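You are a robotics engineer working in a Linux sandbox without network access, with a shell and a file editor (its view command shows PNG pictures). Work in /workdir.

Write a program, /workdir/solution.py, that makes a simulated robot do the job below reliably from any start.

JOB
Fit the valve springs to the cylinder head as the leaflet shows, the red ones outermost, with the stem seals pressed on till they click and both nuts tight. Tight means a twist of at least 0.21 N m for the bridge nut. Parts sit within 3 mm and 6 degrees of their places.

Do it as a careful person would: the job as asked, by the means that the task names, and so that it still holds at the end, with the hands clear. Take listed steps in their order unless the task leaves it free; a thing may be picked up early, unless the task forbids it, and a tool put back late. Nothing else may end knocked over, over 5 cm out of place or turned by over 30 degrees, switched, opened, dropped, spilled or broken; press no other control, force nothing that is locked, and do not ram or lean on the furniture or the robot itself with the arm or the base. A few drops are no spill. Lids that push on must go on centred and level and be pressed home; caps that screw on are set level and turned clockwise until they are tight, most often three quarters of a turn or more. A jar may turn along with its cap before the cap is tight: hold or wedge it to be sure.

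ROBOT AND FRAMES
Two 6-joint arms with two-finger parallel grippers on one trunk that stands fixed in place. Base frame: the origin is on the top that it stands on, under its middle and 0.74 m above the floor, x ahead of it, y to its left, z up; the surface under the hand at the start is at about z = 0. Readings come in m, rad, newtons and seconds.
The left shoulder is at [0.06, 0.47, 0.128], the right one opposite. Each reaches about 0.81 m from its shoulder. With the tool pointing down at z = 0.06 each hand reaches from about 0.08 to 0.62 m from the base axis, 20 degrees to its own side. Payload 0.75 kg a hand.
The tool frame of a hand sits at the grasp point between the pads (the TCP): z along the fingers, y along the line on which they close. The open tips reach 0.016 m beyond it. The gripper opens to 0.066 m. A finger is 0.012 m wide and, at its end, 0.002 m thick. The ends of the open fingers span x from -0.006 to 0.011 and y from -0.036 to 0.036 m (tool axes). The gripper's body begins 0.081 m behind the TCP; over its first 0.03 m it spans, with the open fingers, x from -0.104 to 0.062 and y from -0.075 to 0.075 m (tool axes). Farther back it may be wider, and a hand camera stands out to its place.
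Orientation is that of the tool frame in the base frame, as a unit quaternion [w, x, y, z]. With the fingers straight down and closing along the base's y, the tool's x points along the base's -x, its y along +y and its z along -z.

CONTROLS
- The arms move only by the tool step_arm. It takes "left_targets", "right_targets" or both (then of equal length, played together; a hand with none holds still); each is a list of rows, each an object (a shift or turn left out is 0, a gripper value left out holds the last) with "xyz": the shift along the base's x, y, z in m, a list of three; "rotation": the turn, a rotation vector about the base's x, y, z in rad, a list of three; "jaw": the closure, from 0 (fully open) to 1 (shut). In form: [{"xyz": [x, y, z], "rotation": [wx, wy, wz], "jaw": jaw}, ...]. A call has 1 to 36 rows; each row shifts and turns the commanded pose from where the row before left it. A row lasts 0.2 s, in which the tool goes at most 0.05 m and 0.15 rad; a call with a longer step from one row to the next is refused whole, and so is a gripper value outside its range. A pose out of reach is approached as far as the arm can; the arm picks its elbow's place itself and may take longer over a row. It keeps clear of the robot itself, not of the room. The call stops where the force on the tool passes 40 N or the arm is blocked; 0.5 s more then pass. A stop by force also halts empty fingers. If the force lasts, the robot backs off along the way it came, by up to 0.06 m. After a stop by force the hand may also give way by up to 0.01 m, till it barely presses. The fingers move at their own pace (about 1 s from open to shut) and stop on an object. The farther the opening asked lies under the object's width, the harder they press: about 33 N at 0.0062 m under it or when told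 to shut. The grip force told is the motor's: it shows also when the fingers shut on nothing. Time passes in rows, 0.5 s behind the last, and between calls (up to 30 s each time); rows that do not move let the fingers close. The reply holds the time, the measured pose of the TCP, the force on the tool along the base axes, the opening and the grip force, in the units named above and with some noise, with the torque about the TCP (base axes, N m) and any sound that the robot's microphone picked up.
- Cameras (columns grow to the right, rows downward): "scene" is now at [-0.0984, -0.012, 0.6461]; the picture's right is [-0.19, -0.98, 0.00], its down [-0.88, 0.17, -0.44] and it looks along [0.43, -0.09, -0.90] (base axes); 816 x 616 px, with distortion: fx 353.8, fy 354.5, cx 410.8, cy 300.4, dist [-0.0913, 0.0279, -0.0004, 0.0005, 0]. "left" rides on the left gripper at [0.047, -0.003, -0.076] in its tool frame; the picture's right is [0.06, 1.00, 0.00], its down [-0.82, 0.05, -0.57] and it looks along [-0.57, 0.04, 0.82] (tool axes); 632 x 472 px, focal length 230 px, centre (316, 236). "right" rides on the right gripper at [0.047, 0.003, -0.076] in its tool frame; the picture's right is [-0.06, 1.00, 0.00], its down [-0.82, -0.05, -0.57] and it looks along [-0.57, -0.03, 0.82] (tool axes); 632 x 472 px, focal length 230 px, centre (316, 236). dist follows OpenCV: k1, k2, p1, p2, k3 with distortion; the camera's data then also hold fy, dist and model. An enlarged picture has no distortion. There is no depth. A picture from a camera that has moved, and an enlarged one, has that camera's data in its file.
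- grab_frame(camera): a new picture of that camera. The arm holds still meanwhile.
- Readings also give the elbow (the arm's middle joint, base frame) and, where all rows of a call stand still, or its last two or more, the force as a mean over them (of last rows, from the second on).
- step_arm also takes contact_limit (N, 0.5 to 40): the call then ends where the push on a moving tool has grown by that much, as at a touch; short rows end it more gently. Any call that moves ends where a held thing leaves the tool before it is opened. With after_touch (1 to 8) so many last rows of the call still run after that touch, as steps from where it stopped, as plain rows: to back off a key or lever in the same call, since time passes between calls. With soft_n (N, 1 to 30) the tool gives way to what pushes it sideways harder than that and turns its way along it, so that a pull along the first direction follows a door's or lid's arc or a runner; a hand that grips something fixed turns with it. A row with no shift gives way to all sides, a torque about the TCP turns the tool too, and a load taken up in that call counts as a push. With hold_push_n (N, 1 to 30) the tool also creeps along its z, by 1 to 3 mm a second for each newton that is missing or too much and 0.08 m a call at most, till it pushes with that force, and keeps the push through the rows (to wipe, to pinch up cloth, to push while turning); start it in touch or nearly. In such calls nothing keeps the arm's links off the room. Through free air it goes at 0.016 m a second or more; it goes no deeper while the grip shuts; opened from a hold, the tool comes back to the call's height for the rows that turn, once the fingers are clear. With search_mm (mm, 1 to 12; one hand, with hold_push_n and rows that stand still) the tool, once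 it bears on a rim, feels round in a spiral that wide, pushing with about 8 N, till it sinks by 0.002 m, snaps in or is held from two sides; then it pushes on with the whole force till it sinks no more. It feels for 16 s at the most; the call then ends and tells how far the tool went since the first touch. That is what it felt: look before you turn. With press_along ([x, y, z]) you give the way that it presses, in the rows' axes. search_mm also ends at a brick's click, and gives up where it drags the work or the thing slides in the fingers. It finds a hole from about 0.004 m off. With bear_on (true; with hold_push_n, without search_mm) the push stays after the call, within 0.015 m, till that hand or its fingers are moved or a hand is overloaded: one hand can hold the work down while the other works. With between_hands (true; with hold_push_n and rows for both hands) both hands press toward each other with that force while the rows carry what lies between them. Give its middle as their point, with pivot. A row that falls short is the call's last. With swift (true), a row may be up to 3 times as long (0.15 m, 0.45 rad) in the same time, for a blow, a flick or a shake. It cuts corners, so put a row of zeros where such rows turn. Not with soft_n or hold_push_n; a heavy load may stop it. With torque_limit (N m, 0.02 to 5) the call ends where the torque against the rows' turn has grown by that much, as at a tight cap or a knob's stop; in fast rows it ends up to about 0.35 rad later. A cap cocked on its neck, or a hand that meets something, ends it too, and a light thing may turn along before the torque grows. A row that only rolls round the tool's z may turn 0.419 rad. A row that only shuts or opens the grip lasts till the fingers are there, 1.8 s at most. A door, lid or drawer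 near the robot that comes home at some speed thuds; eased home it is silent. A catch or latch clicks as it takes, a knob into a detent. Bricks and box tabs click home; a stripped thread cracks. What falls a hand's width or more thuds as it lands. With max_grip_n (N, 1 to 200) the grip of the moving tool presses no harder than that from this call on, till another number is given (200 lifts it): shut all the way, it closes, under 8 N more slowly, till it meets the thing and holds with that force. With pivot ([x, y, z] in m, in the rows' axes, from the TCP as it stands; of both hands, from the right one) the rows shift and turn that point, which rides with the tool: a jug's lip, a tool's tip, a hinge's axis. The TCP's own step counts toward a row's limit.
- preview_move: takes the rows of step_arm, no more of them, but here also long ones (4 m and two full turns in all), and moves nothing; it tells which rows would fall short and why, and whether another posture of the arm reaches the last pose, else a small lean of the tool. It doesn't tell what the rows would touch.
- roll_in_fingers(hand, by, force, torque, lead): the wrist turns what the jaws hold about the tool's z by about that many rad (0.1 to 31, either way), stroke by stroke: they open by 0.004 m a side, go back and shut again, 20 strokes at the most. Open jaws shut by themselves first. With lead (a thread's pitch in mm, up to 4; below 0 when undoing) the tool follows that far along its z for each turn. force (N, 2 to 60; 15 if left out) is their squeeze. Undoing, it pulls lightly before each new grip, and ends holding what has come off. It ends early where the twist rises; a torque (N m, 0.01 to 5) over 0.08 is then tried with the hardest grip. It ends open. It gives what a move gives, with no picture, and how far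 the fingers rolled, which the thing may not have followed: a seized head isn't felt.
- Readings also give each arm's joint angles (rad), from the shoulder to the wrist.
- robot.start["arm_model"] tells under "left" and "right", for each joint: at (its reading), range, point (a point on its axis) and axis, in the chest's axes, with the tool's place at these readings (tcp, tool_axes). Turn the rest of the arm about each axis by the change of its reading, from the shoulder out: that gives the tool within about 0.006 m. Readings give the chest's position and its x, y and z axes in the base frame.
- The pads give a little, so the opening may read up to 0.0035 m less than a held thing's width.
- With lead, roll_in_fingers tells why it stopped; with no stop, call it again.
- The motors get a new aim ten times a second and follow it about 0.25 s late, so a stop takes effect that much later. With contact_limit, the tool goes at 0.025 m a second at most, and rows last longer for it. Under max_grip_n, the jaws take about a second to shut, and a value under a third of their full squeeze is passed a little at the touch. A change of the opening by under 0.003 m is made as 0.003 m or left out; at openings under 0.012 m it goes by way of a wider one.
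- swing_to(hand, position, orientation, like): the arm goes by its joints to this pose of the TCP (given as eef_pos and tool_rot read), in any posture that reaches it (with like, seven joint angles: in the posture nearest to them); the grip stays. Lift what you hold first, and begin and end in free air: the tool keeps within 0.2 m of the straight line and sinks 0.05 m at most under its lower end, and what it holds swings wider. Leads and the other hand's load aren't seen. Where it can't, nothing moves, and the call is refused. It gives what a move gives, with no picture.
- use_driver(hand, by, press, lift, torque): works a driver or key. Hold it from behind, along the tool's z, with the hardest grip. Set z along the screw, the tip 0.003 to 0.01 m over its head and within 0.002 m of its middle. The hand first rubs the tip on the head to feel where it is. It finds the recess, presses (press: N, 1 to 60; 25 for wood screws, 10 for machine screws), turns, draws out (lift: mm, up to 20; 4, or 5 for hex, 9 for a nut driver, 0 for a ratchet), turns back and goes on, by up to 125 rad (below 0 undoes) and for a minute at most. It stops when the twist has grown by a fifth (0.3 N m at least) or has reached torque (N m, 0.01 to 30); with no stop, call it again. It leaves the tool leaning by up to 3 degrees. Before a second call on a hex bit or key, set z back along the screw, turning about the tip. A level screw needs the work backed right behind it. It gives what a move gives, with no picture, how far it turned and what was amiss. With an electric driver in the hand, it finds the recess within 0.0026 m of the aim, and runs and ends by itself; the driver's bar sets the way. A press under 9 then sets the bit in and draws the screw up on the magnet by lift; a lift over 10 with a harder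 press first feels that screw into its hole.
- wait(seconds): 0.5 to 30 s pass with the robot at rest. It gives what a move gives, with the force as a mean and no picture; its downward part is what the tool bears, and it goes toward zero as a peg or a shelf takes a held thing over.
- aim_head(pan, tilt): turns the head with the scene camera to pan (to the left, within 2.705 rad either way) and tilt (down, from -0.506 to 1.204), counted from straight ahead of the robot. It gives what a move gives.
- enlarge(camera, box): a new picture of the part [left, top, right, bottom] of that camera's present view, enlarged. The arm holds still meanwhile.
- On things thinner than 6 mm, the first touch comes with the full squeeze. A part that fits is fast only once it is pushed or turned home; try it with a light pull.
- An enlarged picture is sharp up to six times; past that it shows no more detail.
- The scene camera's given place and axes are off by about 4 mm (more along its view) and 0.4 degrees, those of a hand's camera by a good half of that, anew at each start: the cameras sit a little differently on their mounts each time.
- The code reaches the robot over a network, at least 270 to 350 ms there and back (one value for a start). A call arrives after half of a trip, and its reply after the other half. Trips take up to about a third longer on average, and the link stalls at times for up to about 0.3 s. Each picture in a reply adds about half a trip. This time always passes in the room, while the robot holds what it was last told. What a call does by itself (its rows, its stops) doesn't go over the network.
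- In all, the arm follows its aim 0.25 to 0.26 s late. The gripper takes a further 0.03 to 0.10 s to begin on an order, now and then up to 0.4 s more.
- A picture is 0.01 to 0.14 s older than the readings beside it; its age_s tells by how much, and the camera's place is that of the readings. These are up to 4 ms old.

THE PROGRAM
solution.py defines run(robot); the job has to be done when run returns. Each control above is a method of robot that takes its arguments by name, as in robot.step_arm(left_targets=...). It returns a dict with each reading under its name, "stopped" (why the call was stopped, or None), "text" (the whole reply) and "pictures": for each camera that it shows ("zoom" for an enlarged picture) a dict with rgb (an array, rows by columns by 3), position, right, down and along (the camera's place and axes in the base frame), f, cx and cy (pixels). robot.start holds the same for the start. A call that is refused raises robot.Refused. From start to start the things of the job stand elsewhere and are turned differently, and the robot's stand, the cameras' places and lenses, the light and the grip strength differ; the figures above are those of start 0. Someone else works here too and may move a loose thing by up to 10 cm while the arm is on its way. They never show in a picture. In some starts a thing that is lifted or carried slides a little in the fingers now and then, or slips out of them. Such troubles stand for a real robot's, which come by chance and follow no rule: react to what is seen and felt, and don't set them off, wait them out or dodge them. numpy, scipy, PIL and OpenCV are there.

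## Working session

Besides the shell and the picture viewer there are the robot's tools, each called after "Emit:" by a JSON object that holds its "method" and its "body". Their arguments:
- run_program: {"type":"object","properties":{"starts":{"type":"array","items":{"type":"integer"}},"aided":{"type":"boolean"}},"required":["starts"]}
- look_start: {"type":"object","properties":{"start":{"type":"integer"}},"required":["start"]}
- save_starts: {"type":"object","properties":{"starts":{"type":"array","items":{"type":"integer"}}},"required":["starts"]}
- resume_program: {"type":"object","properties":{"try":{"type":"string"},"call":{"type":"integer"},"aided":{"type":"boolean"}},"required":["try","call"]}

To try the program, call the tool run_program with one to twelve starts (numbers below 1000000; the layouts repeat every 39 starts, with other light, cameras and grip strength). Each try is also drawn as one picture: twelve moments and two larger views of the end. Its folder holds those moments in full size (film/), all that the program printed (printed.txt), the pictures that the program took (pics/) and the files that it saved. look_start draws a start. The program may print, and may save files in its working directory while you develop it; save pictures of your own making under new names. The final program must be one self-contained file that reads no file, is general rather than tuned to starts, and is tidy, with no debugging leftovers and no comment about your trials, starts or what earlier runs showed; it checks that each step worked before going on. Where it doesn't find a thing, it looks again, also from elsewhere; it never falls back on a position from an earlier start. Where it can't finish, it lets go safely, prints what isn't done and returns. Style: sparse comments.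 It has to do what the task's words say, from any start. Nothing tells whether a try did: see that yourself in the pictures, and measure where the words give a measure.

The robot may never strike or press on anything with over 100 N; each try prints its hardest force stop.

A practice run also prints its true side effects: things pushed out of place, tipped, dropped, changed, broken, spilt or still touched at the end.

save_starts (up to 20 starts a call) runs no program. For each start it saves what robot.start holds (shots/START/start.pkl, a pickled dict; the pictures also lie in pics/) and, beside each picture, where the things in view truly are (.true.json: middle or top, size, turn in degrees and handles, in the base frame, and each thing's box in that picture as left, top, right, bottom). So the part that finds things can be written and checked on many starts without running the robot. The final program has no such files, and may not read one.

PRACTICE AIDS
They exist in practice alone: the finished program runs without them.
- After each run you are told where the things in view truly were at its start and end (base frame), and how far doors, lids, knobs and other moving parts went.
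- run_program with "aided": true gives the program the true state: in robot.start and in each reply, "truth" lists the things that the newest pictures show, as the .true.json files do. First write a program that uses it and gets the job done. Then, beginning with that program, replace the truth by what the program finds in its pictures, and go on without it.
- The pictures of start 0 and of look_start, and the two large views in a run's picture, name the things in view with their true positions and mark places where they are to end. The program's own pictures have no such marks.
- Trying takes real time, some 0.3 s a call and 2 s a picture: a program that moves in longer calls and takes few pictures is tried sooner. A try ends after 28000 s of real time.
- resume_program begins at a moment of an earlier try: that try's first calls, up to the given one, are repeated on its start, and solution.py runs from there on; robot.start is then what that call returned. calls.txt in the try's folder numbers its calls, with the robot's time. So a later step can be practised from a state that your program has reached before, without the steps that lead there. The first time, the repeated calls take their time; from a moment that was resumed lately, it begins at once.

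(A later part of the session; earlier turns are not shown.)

```bash
cd /workdir && cat src/f_plan.py src/z_dev.py exp/e6.py build.py sm.sh lv.sh
```

```text
# ---------------------------------------------------------------- choosing grips and places

REGRASP = 3.0
SPINS = frame(about(UP, np.arange(0, 360, 15) * DEG))
OVER = frame(about(EX, np.pi))


def held_at(rot, point, across, back):
    """The pose in the tool of a part turned so, whose given point lies that far back from the tips (mm)."""
    return frame(rot, np.array([across * MM, 0, TIP - back * MM]) - rot @ point)


def centred(kind, held):
    """The pose in the tool that the closing jaws give a part."""
    axis = held[:3, 0 if kind is BRIDGE else 2]
    square = axis * (EY if abs(axis[1]) > 0.7 else 1 - EY)
    return frame(shortest_turn(axis, square) @ held[:3, :3], held[:3, 3] * (1 - EY))


def padded(points):
    """The share of these points of the tool that lie well on the pads."""
    x, back = points[:, 0] / MM, (TIP - points[:, 2]) / MM
    inside = np.min([back, 22 - back, x + 1.5 + 0.36 * back, 8.5 + 0.19 * back - x], axis=0)
    return (inside / 1.5).clip(0, 1).mean()


@cache
def grips(kind):
    """Ways to hold a part: its poses in the tool, the jaws' widths and what speaks against each."""
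    found = []
    if kind is BRIDGE:
        for lean, along, back in itertools.product(range(-30, 31, 10), (-20, -10, 0, 10, 20), (0, 1.5, 3)):
            rot = DOWN @ about(EY, lean * DEG) @ about(UP, np.pi / 2)
            found.append((held_at(rot, EY * along * MM, 3.5, back), 34 * MM, abs(along) / 40 + (3 - back) / 4))
    else:
        low, high = kind.band
        line = np.linspace(low, high, 40)[:, None] * UP
        middles = [(low + high) / 2] + [end for end in (low + 7 * MM, high - 7 * MM) if kind.either_way]
        for lean, z, across, back in itertools.product(np.arange(-180, 180, 7.5), middles, (1, 3.5, 6), (1, 2.5, 4, 6, 8.5)):
            pose = held_at(DOWN @ about(EY, lean * DEG), UP * z, across, back)
            touch = padded(carry(pose, line)) * (high - low)
            if touch > 1.4 * MM:
                flaw = 1.5 * (1 - min(touch / min(high - low, 9 * MM), 1)) ** 2 + 0.1 / back
                found.append((pose, 2 * kind.radius, flaw + abs(across - 3.5) / 15))
        for side, across, back in itertools.product((-1, 1), (1, 3.5, 6), (-3, 0, 3)):
            found.append((held_at(about(EX, side * np.pi / 2), 0 * UP, across, back), 2 * kind.top, 1 - back / 10 + abs(across - 3.5) / 15))
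    return tuple(np.array(column) for column in zip(*found))


def likenesses(kind):
    """The turns that leave a part looking the same."""
    spins = SPINS[::12] if kind is BRIDGE else SPINS
    return np.r_[spins, spins @ OVER] if kind.either_way else spins


def trouble(arm, tools, width, solids, rise=0.015):
    """What speaks against each of these poses of the tool: lean, posture, past failures, too little room."""
    lean = np.arccos((-tools[:, 2, 2]).clip(-1, 1))
    cost = np.where(lean < 57 * DEG, (lean / (60 * DEG)) ** 2, np.inf)
    ok = np.isfinite(cost)
    if arm and ok.any():
        cost[ok] += np.maximum(arm.strain(tools[ok]), arm.strain(shifted(tools[ok], UP * rise)))
        for failed in arm.shunned:
            alike = abs(tools[:, :3, 1] @ failed[:3, 1]) * (tools[:, :3, 2] @ failed[:3, 2])
            cost += (6 * alike - 4.8).clip(0) * (norm(tools[:, :3, 3] - failed[:3, 3]) < 0.03)
    for points, obstacles, wanted in ((fingers(width, (0,)), [], 2 * MM), (fingers(width), solids, 3.5 * MM), (BODY, solids, 10 * MM)):
        ok = np.isfinite(cost)
        if ok.any():
            short = (1 - clearance(obstacles, tools[ok], points) / wanted).clip(0)
            cost[ok] += np.where(short < 1.4, 2 * short ** 2, np.inf)
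    return cost


def best_turns(arm, parts, held, widths, solids, rise=0.015):
    """For each way of holding, the least trouble over these poses of the part, and that pose of the tool."""
    tools = parts[None] @ inv(held)[:, None]
    costs = np.zeros(tools.shape[:2])
    for width in set(widths):
        rows = widths == width
        costs[rows] = trouble(arm, tools[rows].reshape(-1, 4, 4), width + 5 * MM, solids, rise).reshape(-1, len(parts))
    if arm:
        ok = np.isfinite(costs)
        costs[ok] += 0.08 * abs(backward(arm.side, tools[ok])[:, 5]) ** 2
    return costs.min(1), tools[np.arange(len(tools)), costs.argmin(1)]


def fitting(arm, kind, held, widths, seat, solids):
    """The trouble of fitting a part so held straight into its seat, and the tool's pose there."""
    return best_turns(arm, seat @ likenesses(kind), held, widths, solids, kind.entry - kind.seat + 8 * MM)


def resting(kind, tilt, yaws, spot):
    """Poses of a part that rests on the table with its axis at this angle from upright."""
    rot = about(EY, tilt * DEG)
    spins = SPINS if 0 < tilt < 180 else SPINS[:1]
    poses = frame(about(UP, yaws), np.r_[spot, -(kind.hull @ rot[2]).min()])[:, None] @ frame(rot) @ spins
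    return poses.reshape(-1, 4, 4)


def squared(part):
    """The part's pose with its y level, so that some of its turns hold the jaws level."""
    if part.kind is BRIDGE:
        return part.pose
    axis = part.pose[:3, 2]
    tilt = angle(axis, UP)
    nearest = round(tilt / (np.pi / 2)) * np.pi / 2
    tilt = nearest if abs(tilt - nearest) < 6 * DEG else tilt
    return frame(about(UP, np.arctan2(axis[1], axis[0]) * (np.sin(tilt) > 0.01)) @ about(EY, tilt), part.middle)


def choose_grip(arm, part, seat, solids, reluctance):
    """The trouble, the tool's pose and the jaws' width of the grip that gets the part furthest."""
    kind = part.kind
    held, widths, flaws = grips(kind)
    costs, tools = best_turns(arm, squared(part) @ likenesses(kind), held, widths, solids)
    costs += flaws
    leans = np.round(held[:, [0, 2], 2] @ (1, 1j) + held[:, 1, 2] * 3, 2)
    few = np.concatenate([rows[costs[rows].argsort()[:4]] for rows in (np.flatnonzero(leans == lean) for lean in set(leans))])
    few = few[np.isfinite(costs[few])]
    if not len(few):
        return np.inf, None, None
    onward = [fitting(arm, kind, held[few], widths[few], seat, solids)[0]]
    for tilt, regrasps in kind.rests.items():
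        rests = resting(kind, tilt, np.zeros(1), (0, 0))
        rests = np.r_[rests, rests @ OVER] if kind.either_way else rests
        onward.append(best_turns(None, rests, held[few], widths[few], [])[0] + REGRASP * regrasps + reluctance)
    total = costs[few] + np.min(onward, axis=0)
    best = few[total.argmin()]
    note("  grip", kind.name, "tilt %.0f" % (angle(part.pose[:3, 2], UP) / DEG), "lean %.0f" % (angle(tools[best, :3, 2], -UP) / DEG), held[best, :3, 3] * 1000, "cost %.1f" % costs[best], np.array(onward)[:, total.argmin()].round(1))  #dev
    return total.min(), tools[best], widths[best]


def choose_rest(arm, heir, solids):
    """Where to set the held part down, so that the heir can then get it furthest; gives the tool's pose."""
    held, kind = arm.held, arm.held.kind
    spots = np.array(list(itertools.product(np.arange(0.07, 0.4, 0.02), np.arange(-0.4, 0.41, 0.02), [0.01])))
    room = np.min([solid.gap(spots) for solid in solids], axis=0) - kind.size
    away = np.array([norm((spots - SHOULDER[a.side])[:, :2]) for a in (arm, heir)])
    spots = spots[(room.clip(None, 0.07) - 0.3 * abs(away - 0.35).max(0)).argsort()[::-1][:24:2]]
    yaws, options = np.arange(0, 360, 30) * DEG, [(np.inf, None)]
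    for (tilt, regrasps), spot in itertools.product(kind.rests.items(), spots):
        if min(cost for cost, _ in options) < REGRASP * regrasps:
            break
        poses = resting(kind, tilt, yaws, spot[:2]).reshape(len(yaws), -1, 4, 4)
        leans = [0] if tilt < 90 else [-45, 45] if tilt == 90 else [-135, 135]
        tools = poses[:, ::12, None] @ inv(np.array([held_at(DOWN @ about(EY, lean * DEG), 0 * UP, 3.5, 0) for lean in leans]))
        tools = tools if tilt >= 90 else resting(kind, 0, yaws, spot[:2]) @ frame(DOWN, UP * TIP)
        later = trouble(heir, tools.reshape(-1, 4, 4), 2 * kind.radius + 0.01, solids).reshape(len(yaws), -1).min(1)
        later = later if tilt == 90 or kind is BRIDGE else later.min()
        tools = (np.concatenate([poses, poses @ OVER], 1) if kind.either_way else poses) @ inv(held.pose)
        tools = tools[np.arange(len(yaws)), tools[:, :, 2, 2].argmin(1)]
        costs = trouble(arm, tools, arm.width + 0.01, solids) + later + REGRASP * regrasps
        costs += 0.08 * backward(arm.side, tools)[:, 5] ** 2
        costs[clearance(solids, shifted(tools @ held.pose, UP * 0.008), kind.hull) < 0.007] = np.inf
        options.append((costs.min(), tools[costs.argmin()]))
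    cost, tool = min(options, key=lambda option: option[0])
    note("  rest cost %.1f" % cost, tool is not None and (Part(kind, tool @ held.pose), "lean %.0f" % (angle(tool[:3, 2], -UP) / DEG)))  #dev
    return tool


def viewpoints(arm, part, solids):
    """Poses from which the hand's camera sees the part well, the best first."""
    poses = np.array([frame(rot, part.middle - rot @ (across, 0, back))
                      for back, across in ((0.06, -0.03), (0.085, -0.035), (0.12, -0.03), (0.17, 0))
                      for lean in ((0, 0, 0), (0, 0.4, 0), (0, -0.4, 0))
                      for rot in about(UP, np.arange(0, 360, 20) * DEG) @ turn(lean) @ DOWN])
    cost = arm.strain(poses) + 10 * norm(poses[:, :3, 3] - part.middle) + 4 * (1 + poses[:, 2, 2])
    cost += 0.15 * backward(arm.side, poses)[:, 5] ** 2
    cost[clearance(solids, poses, arm.outline(OPEN)) < 0.012] = np.inf
    poses, cost = poses[np.isfinite(cost)], cost[np.isfinite(cost)]
    cost += 4 * hidden(part, (poses @ arm.mount)[:, :3, 3], solids)
    return poses[cost.argsort()]


def hidden(part, eyes, solids):
    """For each eye, the share of the part that the solids hide."""
    points = part.middle + 0.7 * (part.hull[::len(part.hull) // 12] - part.middle)
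    rays = points[None, :, None] + unit(eyes[:, None] - points)[:, :, None] * np.linspace(0.006, 0.11, 22)[:, None]
    near = [solid for solid in solids if solid.gap(part.middle) < 0.12]
    return (gap_to(near, rays).min(-1) < 0).mean(1)


# ================================================================ development wrapper
import io, os, pickle, time, traceback
np.set_printoptions(precision=2, suppress=True, linewidth=200)
Part.__repr__ = lambda p: "%s %.2f [%.1f %.1f %.1f] t%.0f" % (p.kind.name, p.merit, *p.middle * 1e3, angle(p.pose[:3, 2], UP) / DEG)
_LOG = open("log.txt", "w", buffering=1)
_D = {"n": 0, "clock": 0, "t0": time.time(), "calls": [], "truth": [], "k": 0}
_NAMED = {k: v for k, v in dict(HEAD=HEAD, LEAFLET=LEAFLET, B0=BOARDS[0], B1=BOARDS[1], SEAL=SEAL, RED=RED, BLUE=BLUE, RETAINER=RETAINER, NUT=NUT, BRIDGE=BRIDGE).items()}


def note(*a):
    print("%4d %5.0f" % (_D["n"], _D["clock"]), *a, file=_LOG)


def truth(name, near):
    c = [t for t in _D["truth"] if all(w in t["name"] for w in name.split()) and (name == "bridge") == (t["name"] == "spring bridge")]
    if c: t = min(c, key=lambda t: norm(t["centre"] - near)); note("  TRUTH", t["name"], t["centre"], "tilt", t["tilt"])


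def draw(tag, shot, shape, pose, crop=None):
    os.makedirs("dr", exist_ok=True)
    _, px, _ = drawn(shot, shape, pose)
    im = np.ascontiguousarray(shot.rgb[..., ::-1]); ok = shot.sample(shot.clear, px)[0] > 0
    if crop:
        c = (px.max(0) + px.min(0)) / 2; h = max(np.ptp(px, axis=0) / [4 / 3, 1]) / 2 * 1.5; k = max(min(180 / h, 4), 0.5)
        M = np.array([[k, 0, 240 - k * c[0]], [0, k, 180 - k * c[1]]]); im = cv2.warpAffine(im, M, (480, 360), flags=cv2.INTER_CUBIC); px = px * k + M[:, 2]
    im = (255 * (im / 255.) ** 0.75).astype("u1")
    for u, o in zip(px, ok):
        if abs(u).max() < 5000: cv2.circle(im, tuple((u * 16).round().astype(int).tolist()), 6, (255, 0, 255) if o else (128, 128, 128), -1, cv2.LINE_AA, 4)
    _D["k"] += 1
    cv2.imwrite("dr/%04d_%03d_%s.jpg" % (_D["n"], _D["k"] % 1000, tag), im, [cv2.IMWRITE_JPEG_QUALITY, 88])


class _Robot:
    def __init__(s, robot):
        s.r, s.start, s.Refused = robot, robot.start, robot.Refused

    def __getattr__(s, name):
        def call(**kw):
            _D["n"] += 1
            try:
                r = getattr(s.r, name)(**kw)
            except s.Refused as e:
                note("   REFUSED", name, e); raise
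            _D["clock"] = r.get("clock", _D["clock"]); _D["last"] = r
            if "truth" in r: _D["truth"] = r["truth"]
            _D["calls"].append((_D["n"], name, kw, {k: v for k, v in r.items() if k != "pictures"}))
            if name in ("step_arm", "roll_in_fingers", "wait"):
                h = kw.get("hand") or ("left" if "left_targets" in kw else "right"); rows = kw.get(h + "_targets", [])
                opts = {k: v for k, v in kw.items() if "targets" not in k}
                d = np.sum([x.get("xyz", (0, 0, 0)) for x in rows], 0) * 1e3
                head = r["text"].split("clock")[0].strip().replace("\n", " ")
                tail = {k: v for k, v in r.items() if not k.startswith(("left", "right", "chest", "head ")) and k not in ("text", "pictures", "truth", "stopped", "clock", "stops so far")} or ""
                note("      >", name[:4], h[0], len(rows), np.round(d, 1), *[x["jaw"] for x in rows[:1] if "jaw" in x], opts or "", "pos", np.array(r[h + "_eef_pos"]) * 1e3, "F", np.array(r[h + "_wrist_force"]), "w %.1f" % (r[h + "_grip_width"] * 1e3), r["stopped"] or "", head[:300], tail)
            return r
        return call


class _Pick(pickle.Pickler):
    def persistent_id(s, o):
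        if isinstance(o, _Robot): return "robot"
        for k, v in _NAMED.items():
            if o is v: return k
        if isinstance(o, type) and o.__name__ in globals() and globals()[o.__name__] is o and o.__module__ == __name__: return "class:" + o.__name__


def checkpoint(job, name, **extra):
    with open("cp_%s.pkl" % name, "wb") as f: _Pick(f, 2).dump((job, _D["n"], extra))
    note("=== checkpoint", name, "call", _D["n"], "real %.0f" % (time.time() - _D["t0"]))


def keep(tag, shot, *rest):
    os.makedirs("keep", exist_ok=True); _D["k"] += 1
    with open("keep/%04d_%03d_%s.pkl" % (_D["n"], _D["k"] % 1000, tag), "wb") as f:
        _Pick(f, 2).dump((int(shot.rgb.sum(dtype=np.int64)), shot.f, shot.centre, shot.pose, cv2.imencode(".png", shot.clear)[1], _D["truth"], rest))


def restore(path, robot):
    class U(pickle.Unpickler):
        def persistent_load(s, k): return robot if k == "robot" else globals()[k[6:]] if k.startswith("class:") else _NAMED[k]
    job, _D["n"], extra = U(open(path, "rb")).load()
    return job, extra


_final_run = globals().get("run")


def run(robot):
    try:
        (globals().get("experiment") or _final_run)(_Robot(robot))
    except Exception:
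        note(traceback.format_exc()); print(traceback.format_exc()[-700:])
    finally:
        note("end real %.0f cpu %.0f" % (time.time() - _D["t0"], time.process_time()))
        pickle.dump(_D["calls"], open("calls.pkl", "wb"))
def experiment(robot):
    job, x = restore("/workdir/runs/016_start5/cp_nut113.pkl", robot); arm = job.arms[0]
    job.setbacks = Trouble, robot.Refused, ValueError, cv2.error
    job.clicked, job.tight = set(STEMS), set()
    for a in job.arms: a.shunned = []
    job.let_go(arm)
    job.confirm(arm, NUT, 113)
    job.persist(job.advance, NUT, -113)
    job.tighten()
    job.retire()
    print(job.undone())
# build.py final | dev [exp.py] [NAME=value ...]
import sys,glob
src=''.join(open(f).read() for f in sorted(glob.glob('/workdir/src/[a-y]_*.py')))
if sys.argv[1]=='final':
    out=''.join(l for l in src.splitlines(True) if not l.rstrip().endswith('#dev'))
else:
    out=src+open('/workdir/src/z_dev.py').read()
    for a in sys.argv[2:]:
        out+='\n'+(open(a).read() if a.endswith('.py') else a+'\n')
compile(out,'solution.py','exec'); open('/workdir/solution.py','w').write(out); print(len(out.splitlines()),'lines')
#!/bin/bash
# sm.sh RUN_startK : condensed log
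grep -E "#####|TROUBLE|TRUTH|  grip|rest cost|fitting cost|end real|REFUSED|Error|force stop|blocked|found" runs/$1/log.txt | cut -c1-${2:-150}
#!/bin/bash
# lv.sh RUN_startK lo hi [width]
awk -v a=$2 -v b=$3 '$1>=a && $1<=b' runs/$1/log.txt | grep -v checkpoint | sed -E "s/\(\{'stops so far.*//; s/'press_along': \[0, 0, -1\]//; s/ +/ /g; s/\[ /[/g" | cut -c1-${4:-170}
```

```bash
cd /workdir && cat src/b_vision.py
```

```text
# ---------------------------------------------------------------- pictures

# hue, its tolerance and the least saturation
TINTS = {"green": (136, 16, 0.42), "red": (2, 14, 0.35), "blue": (208, 14, 0.52),
         "brass": (52, 22, 0.14), "orange": (27, 11, 0.42)}


class Shot:
    """A picture with its lens and its place in the room."""

    def __init__(self, rgb, f, centre, pose):
        self.rgb, self.f, self.centre, self.pose = rgb, f, np.array(centre), pose
        self.clear = np.ones(rgb.shape[:2], np.uint8)

    @classmethod
    def of(cls, picture):
        axes = Rotation.from_matrix(np.c_[picture["right"], picture["down"], picture["along"]])
        return cls(picture["rgb"], picture["f"], (picture["cx"] - 0.5, picture["cy"] - 0.5),
                   frame(axes.as_matrix(), picture["position"]))

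    @property
    def eye(self):
        return self.pose[:3, 3]

    def pixels(self, points):
        p = (points - self.eye) @ self.pose[:3, :3]
        return p[..., :2] / np.maximum(p[..., 2:], 5 * MM) * self.f + self.centre

    def ray(self, pixel):
        return unit(self.pose[:3, :3] @ np.r_[(pixel - self.centre) / self.f, 1])

    def at_height(self, pixel, z):
        ray = self.ray(pixel)
        return self.eye + ray * (z - self.eye[2]) / ray[2]

    def box(self, points):
        """The smallest part of the picture, of the picture's shape, that shows these points."""
        size = np.array(self.rgb.shape[1::-1])
        pixels = self.pixels(points).clip(0, size)
        half = size / 2 * np.clip((np.ptp(pixels, axis=0) / size).max(), 1 / 6, 0.99)
        middle = ((pixels.min(0) + pixels.max(0)) / 2).clip(half, size - half)
        return np.r_[middle - half, middle + half].clip(0).tolist()

    def hide(self, points, margin=0):
        """Leaves the part of the picture that these points cover out of all fits."""
        hull = cv2.convexHull(self.pixels(points).clip(-2e4, 2e4).round().astype(np.int32))
        cv2.fillConvexPoly(self.clear, hull, 0)
        if margin:
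            cv2.polylines(self.clear, [hull], True, 0, 2 * int(margin) + 1)

    def copy(self, masks=True):
        shot = copy.copy(self)
        shot.clear = self.clear.copy() if masks else np.ones_like(self.clear)
        return shot

    def covered(self, points, margin=0):
        rest = self.copy(masks=False)
        rest.hide(points, margin)
        return self.clear * (1 - rest.clear)

    def redrawn(self, rot, f, centre, size):
        """What another lens at the same spot would show."""
        def lens(f, c):
            return np.array([[f, 0, c[0]], [0, f, c[1]], [0, 0, 1]])

        warp = lens(f, centre) @ rot.T @ self.pose[:3, :3] @ np.linalg.inv(lens(self.f, self.centre))
        rgb = cv2.GaussianBlur(self.rgb, (0, 0), 0.4 * self.f / f) if self.f > 1.3 * f else self.rgb
        shot = Shot(cv2.warpPerspective(rgb, warp, size, borderMode=cv2.BORDER_REPLICATE),
                    f, centre, frame(rot, self.eye))
        shot.clear = cv2.warpPerspective(self.clear, warp, size, flags=cv2.INTER_NEAREST)
        return shot

    def scaled(self, pixel_size):
        k = self.eye[2] / pixel_size / self.f
        return self.redrawn(self.pose[:3, :3], self.f * k, self.centre * k,
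                            (int(self.rgb.shape[1] * k), int(self.rgb.shape[0] * k)))

    def facing(self, point, pixel_size, half):
        rot = shortest_turn(self.pose[:3, 2], point - self.eye) @ self.pose[:3, :3]
        half = int(half / pixel_size)
        return self.redrawn(rot, norm(point - self.eye) / pixel_size, (half, half), (2 * half + 1,) * 2)

    @cached_property
    def slopes(self):
        """The colour gradient's square, and its direction as a doubled angle (0 in grain)."""
        smooth = cv2.GaussianBlur(self.rgb.astype(np.float32), (0, 0), 0.8)
        gx, gy = (cv2.Sobel(smooth, -1, a, 1 - a, scale=1 / 8) for a in (1, 0))
        xx, xy, yy = (np.einsum("ijk,ijk->ij", a, b) for a, b in ((gx, gx), (gx, gy), (gy, gy)))
        power = xx + yy
        grain = 4 * np.median(power[::3, ::3]) + 2
        return np.dstack([power, (xx - yy) / (power + grain), 2 * xy / (power + grain)])

    @cached_property
    def ridges(self):
        """The gradient's direction where it is steeper than round about."""
        power = self.slopes[..., 0]
        return self.slopes[..., 1:] * (power / (cv2.GaussianBlur(power, (0, 0), 2) + 1) - 0.6).clip(0, 1.3)[..., None]

    def tint(self, name, pale=False):
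        """How far each pixel has this colour; if pale, any will do that stands out well from the rest."""
        hue, width, least = TINTS[name]
        smooth = cv2.GaussianBlur(self.rgb.astype(np.float32), (0, 0), 0.8)
        h, s, v = cv2.split(cv2.cvtColor(smooth + 5, cv2.COLOR_RGB2HSV))
        alike = np.clip(3 - 2 * abs((h - hue + 180) % 360 - 180) / width, 0, 1)
        strong = (s - least) / 0.12
        if pale:
            strong = np.maximum(strong, (s * v - 36 - 0.7 * np.percentile(alike * s * v, 60)) / 12)
        return alike * np.clip(strong + 0.5, 0, 1) * self.clear

    def blot(self, name, gap, pale=False):
        """The patches of this colour, with gaps of so many pixels closed."""
        disc = cv2.getStructuringElement(cv2.MORPH_ELLIPSE, (int(gap) | 1,) * 2)
        mask = cv2.morphologyEx(self.tint(name, pale), cv2.MORPH_CLOSE, disc) > 0.4
        return ndimage.binary_fill_holes(mask).astype(np.float32)

    def sample(self, layer, pixels):
        u, v = (np.ascontiguousarray(np.atleast_2d(pixels[..., k]), np.float32) for k in (0, 1))
        return cv2.remap(layer, u, v, cv2.INTER_LINEAR)


def distinct(points, tangents, eye, gap):
    """Thins edges out where several of them fall together for this eye."""
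    rays = unit(points - eye)
    across = unit(np.cross(rays, tangents))
    off, along = (norm(eye) * ways @ rays.T for ways in (across, np.cross(across, rays)))
    crowd = (np.exp(-(off / (0.3 * MM)) ** 2) * (1 - abs(along) / gap).clip(0)).sum(1)
    kept = np.arange(len(points)) * 0.618 % 1 < 1.2 / crowd
    return points[kept], tangents[kept]


class Wire:
    """Straight edges, given by their ends in mm."""
    tint = None

    def __init__(self, lines, gap):
        points, tangents = [], []
        for a, b in np.array(lines) * MM:
            count = max(1, round(norm(b - a) / gap))
            points += [a + (b - a) * (k + 0.5) / count for k in range(count)]
            tangents += [unit(b - a)] * count
        self.points, self.tangents = np.array(points), np.array(tangents)

    def edges(self, eye):
        return self.points, self.tangents


class Lathe:
    """A body of revolution about z, given by its outline (radius, height) in mm."""

    def __init__(self, outline, tint=None, gap=1.5 * MM, foot=0):
        self.outline, self.tint, self.gap = (np.array(outline) + (0, foot)) * MM, tint, gap
        self.radius, self.top = self.outline.max(0)
        self.bottom = self.outline[:, 1].min()
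        self.size = np.hypot(self.radius, self.top)
        self.grain = self.size / 100
        self.hull = np.vstack([circle(24) * r + UP * z for r, z in self.outline])
        matter = np.zeros(self.cells(self.outline).max(0)[::-1] + 3, np.uint8)
        self.matter = cv2.erode(cv2.fillPoly(matter, [self.cells(self.outline)], 1), np.ones((3, 3)))
        self.views = {}

    def cells(self, outline):
        return ((outline - (0, self.bottom)) * 1e4 + (0, 1)).round().astype(np.int32)

    def holds(self, points):
        col, row = np.moveaxis(self.cells(np.stack([norm(points[..., :2]), points[..., 2]], -1)), -1, 0)
        return self.matter[row.clip(0, len(self.matter) - 1), col.clip(0, self.matter.shape[1] - 1)] > 0

    def shown(self, points, tangents, eye):
        points, tangents = np.vstack(points), np.vstack(tangents)
        rays = points[:, None] + unit(eye - points)[:, None] * (np.linspace(0.09, 1, 36) ** 2 * 0.04)[:, None]
        free = ~self.holds(rays).any(1)
        return distinct(points[free], tangents[free], eye, self.gap)

    def seen_from(self, eye):
        points, tangents = [], []
        for (r, z), (r2, z2) in zip(self.outline, np.roll(self.outline, -1, 0)):
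            if r > 0:
                ring = circle(int(2 * np.pi * r / self.gap))
                points.append(ring * r + UP * z)
                tangents.append(np.cross(UP, ring))
            if r == r2 and z2 > z + self.gap and eye[0] > r > 0:
                heights = np.arange(z + self.gap / 2, z2, self.gap)[:, None]
                for side in (-1, 1):
                    points.append(turn(UP * side * np.arccos(r / eye[0])) @ EX * r + UP * heights)
                    tangents.append(UP + 0 * heights)
        return self.shown(points, tangents, eye)

    def edges(self, eye):
        key = round(angle(eye, UP) / (2 * DEG)), round(np.log(norm(eye)) * 4)
        if key not in self.views:
            self.views[key] = self.seen_from(turn(EY * key[0] * 2 * DEG) @ UP * np.exp(key[1] / 4))
        rot = turn(UP * np.arctan2(eye[1], eye[0]))
        return tuple(a @ rot.T for a in self.views[key])


class Coil(Lathe):
    """A spring: two end rings and the wire between them."""
    RING = [(10.5, 16.9), (12.3, 16.9), (13, 17.6), (13, 19.3), (12.3, 20), (10.5, 20), (9.8, 19.3), (9.8, 17.6)]
    mean, wire, pitch = 11.4 * MM, 1.55 * MM, 7.45 * MM

    def __init__(self, tint):
        super().__init__(self.RING, tint, 2 * MM)
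        end = self.top - self.wire
        self.core = np.vstack([self.helix(np.linspace(-end, end, 220))]
                              + [circle(44) * self.mean + UP * z for z in (-end, end)])

    def helix(self, z):
        phase = z / self.pitch * 2 * np.pi
        return np.c_[self.mean * np.cos(phase), self.mean * np.sin(phase), z]

    def holds(self, points):
        x, y, z = np.moveaxis(points, -1, 0)
        beside = (z - self.pitch * (np.arctan2(y, x) / (2 * np.pi) - 0.5)) % self.pitch - self.pitch / 2
        in_wire = (np.hypot(np.hypot(x, y) - self.mean, beside) < 0.9 * self.wire) & (abs(z) < self.top - self.wire)
        return in_wire | super().holds(np.stack([x, y, abs(z)], -1))

    def edges(self, eye):
        ring = circle(32)
        points = [ring * r + UP * z * end for r, z in self.outline[2:7] for end in (-1, 1)]
        tangents = [np.cross(UP, ring)] * len(points)
        core = self.helix(np.linspace(-1, 1, 150) * (self.top - 3 * self.wire))
        along = unit(np.cross(UP, core) + UP * self.pitch / (2 * np.pi))
        aside = unit(np.cross(along, eye - core)) * self.wire
        return self.shown(points + [core + aside, core - aside], tangents + [along, along], eye)


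class Block:
    """A box with upright holes; its half sizes and its holes (y, radius) in mm."""

    def __init__(self, half, holes=(), tint=None, gap=4 * MM):
        self.half, self.tint, self.gap = np.array(half) * MM, tint, gap
        corners = np.array(list(itertools.product((-1, 1), repeat=3)))
        self.hull, self.size = corners * self.half, norm(self.half)
        self.grain = self.size / 300
        self.sides = [(a + b, Wire([(a * half, b * half)], gap))
                      for a, b in itertools.combinations(corners, 2) if (a != b).sum() == 1]
        self.holes = [(y * MM, r * MM) for y, r in holes]

    def edges(self, eye):
        found = [wire.edges(eye) for side, wire in self.sides if (side * eye > 2 * self.half).any()]
        for y, r in self.holes:
            ring = circle(int(12 * r / self.gap))
            found.append((ring * r + (0, y, np.sign(eye[2]) * self.half[2]), np.cross(UP, ring)))
        return tuple(np.vstack(column) for column in zip(*found))


class Group:
    """Several shapes, each at its offset."""
    tint = None

    def __init__(self, pieces):
        self.pieces = pieces

    def edges(self, eye):
        found = [(shape.edges(eye - at), at) for shape, at in self.pieces]
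        return np.vstack([e[0] + at for e, at in found]), np.vstack([e[1] for e, _ in found])


def drawn(shot, shape, pose):
    """The shape's edge points in the room, their pixels and their normals in the picture."""
    points, tangents = shape.edges(carry(inv(pose), shot.eye))
    points = carry(pose, points)
    pixels = shot.pixels(points)
    along = unit(shot.pixels(points + 1e-5 * tangents @ pose[:3, :3].T) - pixels)
    return points, pixels, along[:, ::-1] * (-1, 1)


def doubled(normals):
    return np.c_[normals[:, 0] ** 2 - normals[:, 1] ** 2, 2 * normals[:, 0] * normals[:, 1]]


def rim(pixels):
    """Which points lie on the outline, and the way out from each of them."""
    ways = circle(32)[:, :2]
    reach = pixels @ ways.T
    reach -= reach.max(0)
    outer = reach.max(1) > -0.01 * np.ptp(pixels, axis=0).max()
    return outer, ways[reach.argmax(1)[outer]]


def trace(shot, pixels, normals, reach):
    """For each edge point, how far off the picture's edge lies and how plain that is."""
    pace = max(0.5, reach / 10)
    steps = np.arange(-reach - pace, reach + 1.1 * pace, pace)
    grid = pixels[:, None] + steps[:, None] * normals[:, None]
    slopes = shot.sample(shot.slopes, grid)
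    plain = np.einsum("nsk,nk->ns", slopes[..., 1:], doubled(normals))
    power = np.sqrt(slopes[..., 0] * (1 + plain).clip(0))
    before, middle, after = power[:, :-2], power[:, 1:-1], power[:, 2:]
    merit = ((middle >= before) & (middle > after) & (plain[:, 1:-1] > 0.25)) * plain[:, 1:-1] \
        * np.sqrt(middle) * np.exp(-1.5 * (steps[1:-1] / reach) ** 2)
    best = np.arange(len(pixels)), merit.argmax(1)
    bend = np.minimum(before[best] + after[best] - 2 * middle[best], -1e-6)
    offset = steps[1:-1][best[1]] + pace * (0.5 * (before[best] - after[best]) / bend).clip(-1, 1)
    in_view = shot.sample(shot.clear, grid).all(1)
    return offset, plain[:, 1:-1][best] * (merit[best] > 0) * in_view, in_view


def pulled(shot, pose, points, normals, offset, trust, scale, prior, expected):
    """One robust step that moves the points' pixels by their offsets; gives the pose and its information."""
    local = (points - shot.eye) @ shot.pose[:3, :3]
    by_shift = np.c_[normals, -(normals * local[:, :2]).sum(1) / local[:, 2]] * shot.f / local[:, 2:]
    by_shift = by_shift @ shot.pose[:3, :3].T
    slope = np.c_[by_shift, np.cross(points - pose[:3, 3], by_shift)]
    step, pull = np.zeros(6), prior @ twist(expected, pose)
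    for ease in (3, 2, 1, 1, 1):
        weight = trust / (1 + ((offset - slope @ step) / (scale * ease)) ** 2)
        weight *= min(1, 30 / (weight.sum() + 1e-9)) / scale ** 2
        information = slope.T @ (slope * weight[:, None])
        step = np.linalg.solve(information + prior, slope.T @ (weight * offset) + pull)
    return twisted(pose, step), information


def fit(shot, shape, pose, reaches, prior=spread(0.03, 0.6), expected=None):
    """Draws the shape's edges onto those of the picture; gives the pose and its information."""
    expected = pose if expected is None else expected
    for reach in reaches:
        points, pixels, normals = drawn(shot, shape, pose)
        offset, plain, _ = trace(shot, pixels, normals, reach)
        pose, information = pulled(shot, pose, points, normals, offset, plain, max(0.45, reach / 4), prior, expected)
    return pose, information


class Patch:
    """The part of a picture that a mask marks, for shapes to be drawn onto."""

    def __init__(self, shot, mask):
        inside = mask.astype(np.uint8)
        gaps = [cv2.distanceTransform(side, cv2.DIST_L2, 5).clip(0, 99) for side in (1 - inside, inside)]
        beyond = cv2.GaussianBlur(gaps[0] - gaps[1], (0, 0), 0.8)
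        clear = cv2.erode(shot.clear, np.ones((5, 5)), borderValue=0)
        self.shot, self.field = shot, np.dstack([beyond, clear, *np.gradient(beyond)[::-1]])
        border = np.argwhere((inside - cv2.erode(inside, np.ones((3, 3)))) * clear)[:, ::-1]
        self.border = border[::len(border) // 350 + 1]

    def at(self, pixels):
        """How far the pixels lie beyond the patch, whether they are in view, and the way out."""
        field = self.shot.sample(self.field, pixels)[0]
        return field[:, 0], field[:, 1] > 0.9, unit(field[:, 2:])

    def fit_outline(self, shape, pose):
        shot, expected = self.shot, pose
        for scale in (4, 3, 3, 2, 2, 1.5, 1.5, 1):
            corners = carry(pose, shape.hull)
            order = cv2.convexHull(shot.pixels(corners).astype(np.float32), returnPoints=False)[:, 0]
            corners = corners[np.r_[order, order[0]]]
            way = np.r_[0, np.cumsum(norm(np.diff(shot.pixels(corners), axis=0)))]
            points = np.transpose([np.interp(np.linspace(0, way[-1], 80, False), way, column) for column in corners.T])
            pixels = shot.pixels(points)
            normals = unit(np.roll(pixels, -1, 0) - np.roll(pixels, 1, 0))[:, ::-1] * (1, -1)
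            beyond, clear, out = self.at(pixels)
            trust = (out * normals).sum(1).clip(0) * clear * self.at(pixels - beyond[:, None] * normals)[1]
            pose, _ = pulled(shot, pose, points, normals, -beyond, trust, scale, spread(0.015, 0.4), expected)
        return pose

    def fit_wire(self, coil, pose, scales):
        """Draws a coil's wire onto the patch; gives a score and the pose."""
        if len(self.border) < 20:
            return 0, pose
        shot, expected, (beyond, _, out) = self.shot, pose, self.at(self.border)
        border = self.border - out * beyond[:, None]
        for scale in scales:
            core = carry(pose, coil.core)
            pixels, radius = shot.pixels(core), coil.wire * shot.f / norm(core - shot.eye)
            gap, nearest = cKDTree(pixels).query(border)
            normals = unit(border - pixels[nearest])
            beyond, clear, away = self.at(pixels)
            beyond += 0.6 * radius
            bare = (beyond > 0) & clear
            offset = np.r_[gap - radius[nearest], beyond[bare]]
            trust = np.r_[0.1 + ((normals * out).sum(1) > 0), np.ones(bare.sum())]
            pose, _ = pulled(shot, pose, np.r_[core[nearest], core[bare]], np.r_[normals, -away[bare]],
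                             offset, trust, scale, spread(0.015, 0.8), expected)
        return np.sum(1 / (1 + offset ** 2)) - bare.sum(), pose


def agreement(shot, shape, pose, reach=1.5):
    """The share of the shape's edges in view that the picture shows, in the direction that fares worst."""
    _, pixels, normals = drawn(shot, shape, pose)
    offset, plain, in_view = trace(shot, pixels, normals, reach)
    weights = (normals @ circle(12)[:6, :2].T) ** 2 * in_view[:, None]
    return ((plain * np.exp(-(offset / reach) ** 2)) @ weights / (weights.sum(0) + 3 + 0.04 * in_view.sum())).min()


def nearby(eye, pose, tilts, depths):
    """The pose tilted by these degrees about its x and y, and moved by these mm away from the eye."""
    rots = turn([(a * DEG, b * DEG, 0) for a in tilts for b in tilts])
    return np.concatenate([shifted(pose @ frame(rots), unit(pose[:3, 3] - eye) * depth * MM) for depth in depths])


def sweep(shot, shape, poses, span, blur=1.0, level=False, colour=1.5):
    """Slides each pose across the picture by up to span pixels; gives (score, pose), best first."""
    ways = cv2.GaussianBlur(shot.ridges * shot.clear[..., None], (0, 0), blur)
    layers = [ways[..., 0], ways[..., 1]]
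    if shape.tint and colour:
        layers.append(cv2.GaussianBlur(shot.blot(shape.tint, 7), (0, 0), blur))
    padded = np.pad(layers, ((0, 0), (2 * span + 1,) * 2, (2 * span + 1,) * 2))
    windows = np.lib.stride_tricks.sliding_window_view(padded, (2 * span + 1,) * 2, (1, 2))
    grid = np.arange(-span, span + 1) / max(span, 1)
    far = 0.05 * (grid[:, None] ** 2 + grid ** 2)

    def summed(layer, pixels, weights):
        u, v = (pixels.round().astype(int) + span + 1).clip(0, np.array(windows.shape[2:0:-1]) - 1).T
        return np.tensordot(weights.astype(np.float32), windows[layer, v, u], 1)

    drawings = [drawn(shot, shape, pose)[1:] for pose in poses]
    usual, found = np.mean([len(pixels) for pixels, _ in drawings]), []
    for pose, (pixels, normals) in zip(poses, drawings):
        score = (sum(summed(k, pixels, doubled(normals)[:, k]) for k in (0, 1)) - 0.15 * len(pixels)) / usual - far
        if shape.tint and colour:
            outer, out = rim(pixels)
            beside = np.r_[pixels[outer] - 2 * out, pixels[outer] + 2 * out]
            score += summed(2, beside, np.repeat((colour, -colour), len(out)) / len(out))
        v, u = np.unravel_index(score.argmax(), score.shape)
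        here = shot.pixels(pose[:3, 3])
        there = here + (u - span, v - span)
        if level:
            pose = frame(pose[:3, :3], shot.at_height(there, pose[2, 3]))
        else:
            swing = frame(shortest_turn(shot.ray(here), shot.ray(there)))
            pose = shifted(swing @ shifted(pose, -shot.eye), shot.eye)
        found.append((score[v, u], pose))
    return sorted(found, key=lambda item: -item[0])


def explained(shot, shape, pose, hull):
    """The share of the picture's edges within the part's outline that the shape accounts for."""
    _, pixels, normals = drawn(shot, shape, pose)
    stroke = normals[:, ::-1] * (-1, 1) * 0.6 * shape.gap * shot.f / norm(pose[:3, 3] - shot.eye)
    lines = np.ones(shot.clear.shape, np.uint8)
    cv2.polylines(lines, np.stack([pixels - stroke, pixels + stroke], 1).round().astype(np.int32), False, 0)
    weight = shot.slopes[..., 0] ** 0.5 * norm(shot.slopes[..., 1:]) ** 2 * shot.covered(carry(pose, hull), 3)
    near = np.exp(-(cv2.distanceTransform(lines, cv2.DIST_L2, 3) / 2.5) ** 2)
    return (weight * near).sum() / (weight.sum() + 1e-6)


def filled(shot, shape, pose):
    """How far the shape's outline and the patch of its colour are the same."""
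    inside, blot = shot.covered(carry(pose, shape.hull)), shot.blot(shape.tint, 7)
    near = cv2.dilate(inside, np.ones((15, 15)))
    return (blot * inside).sum() / (np.maximum(blot * near, inside).sum() + 1e-6)
```

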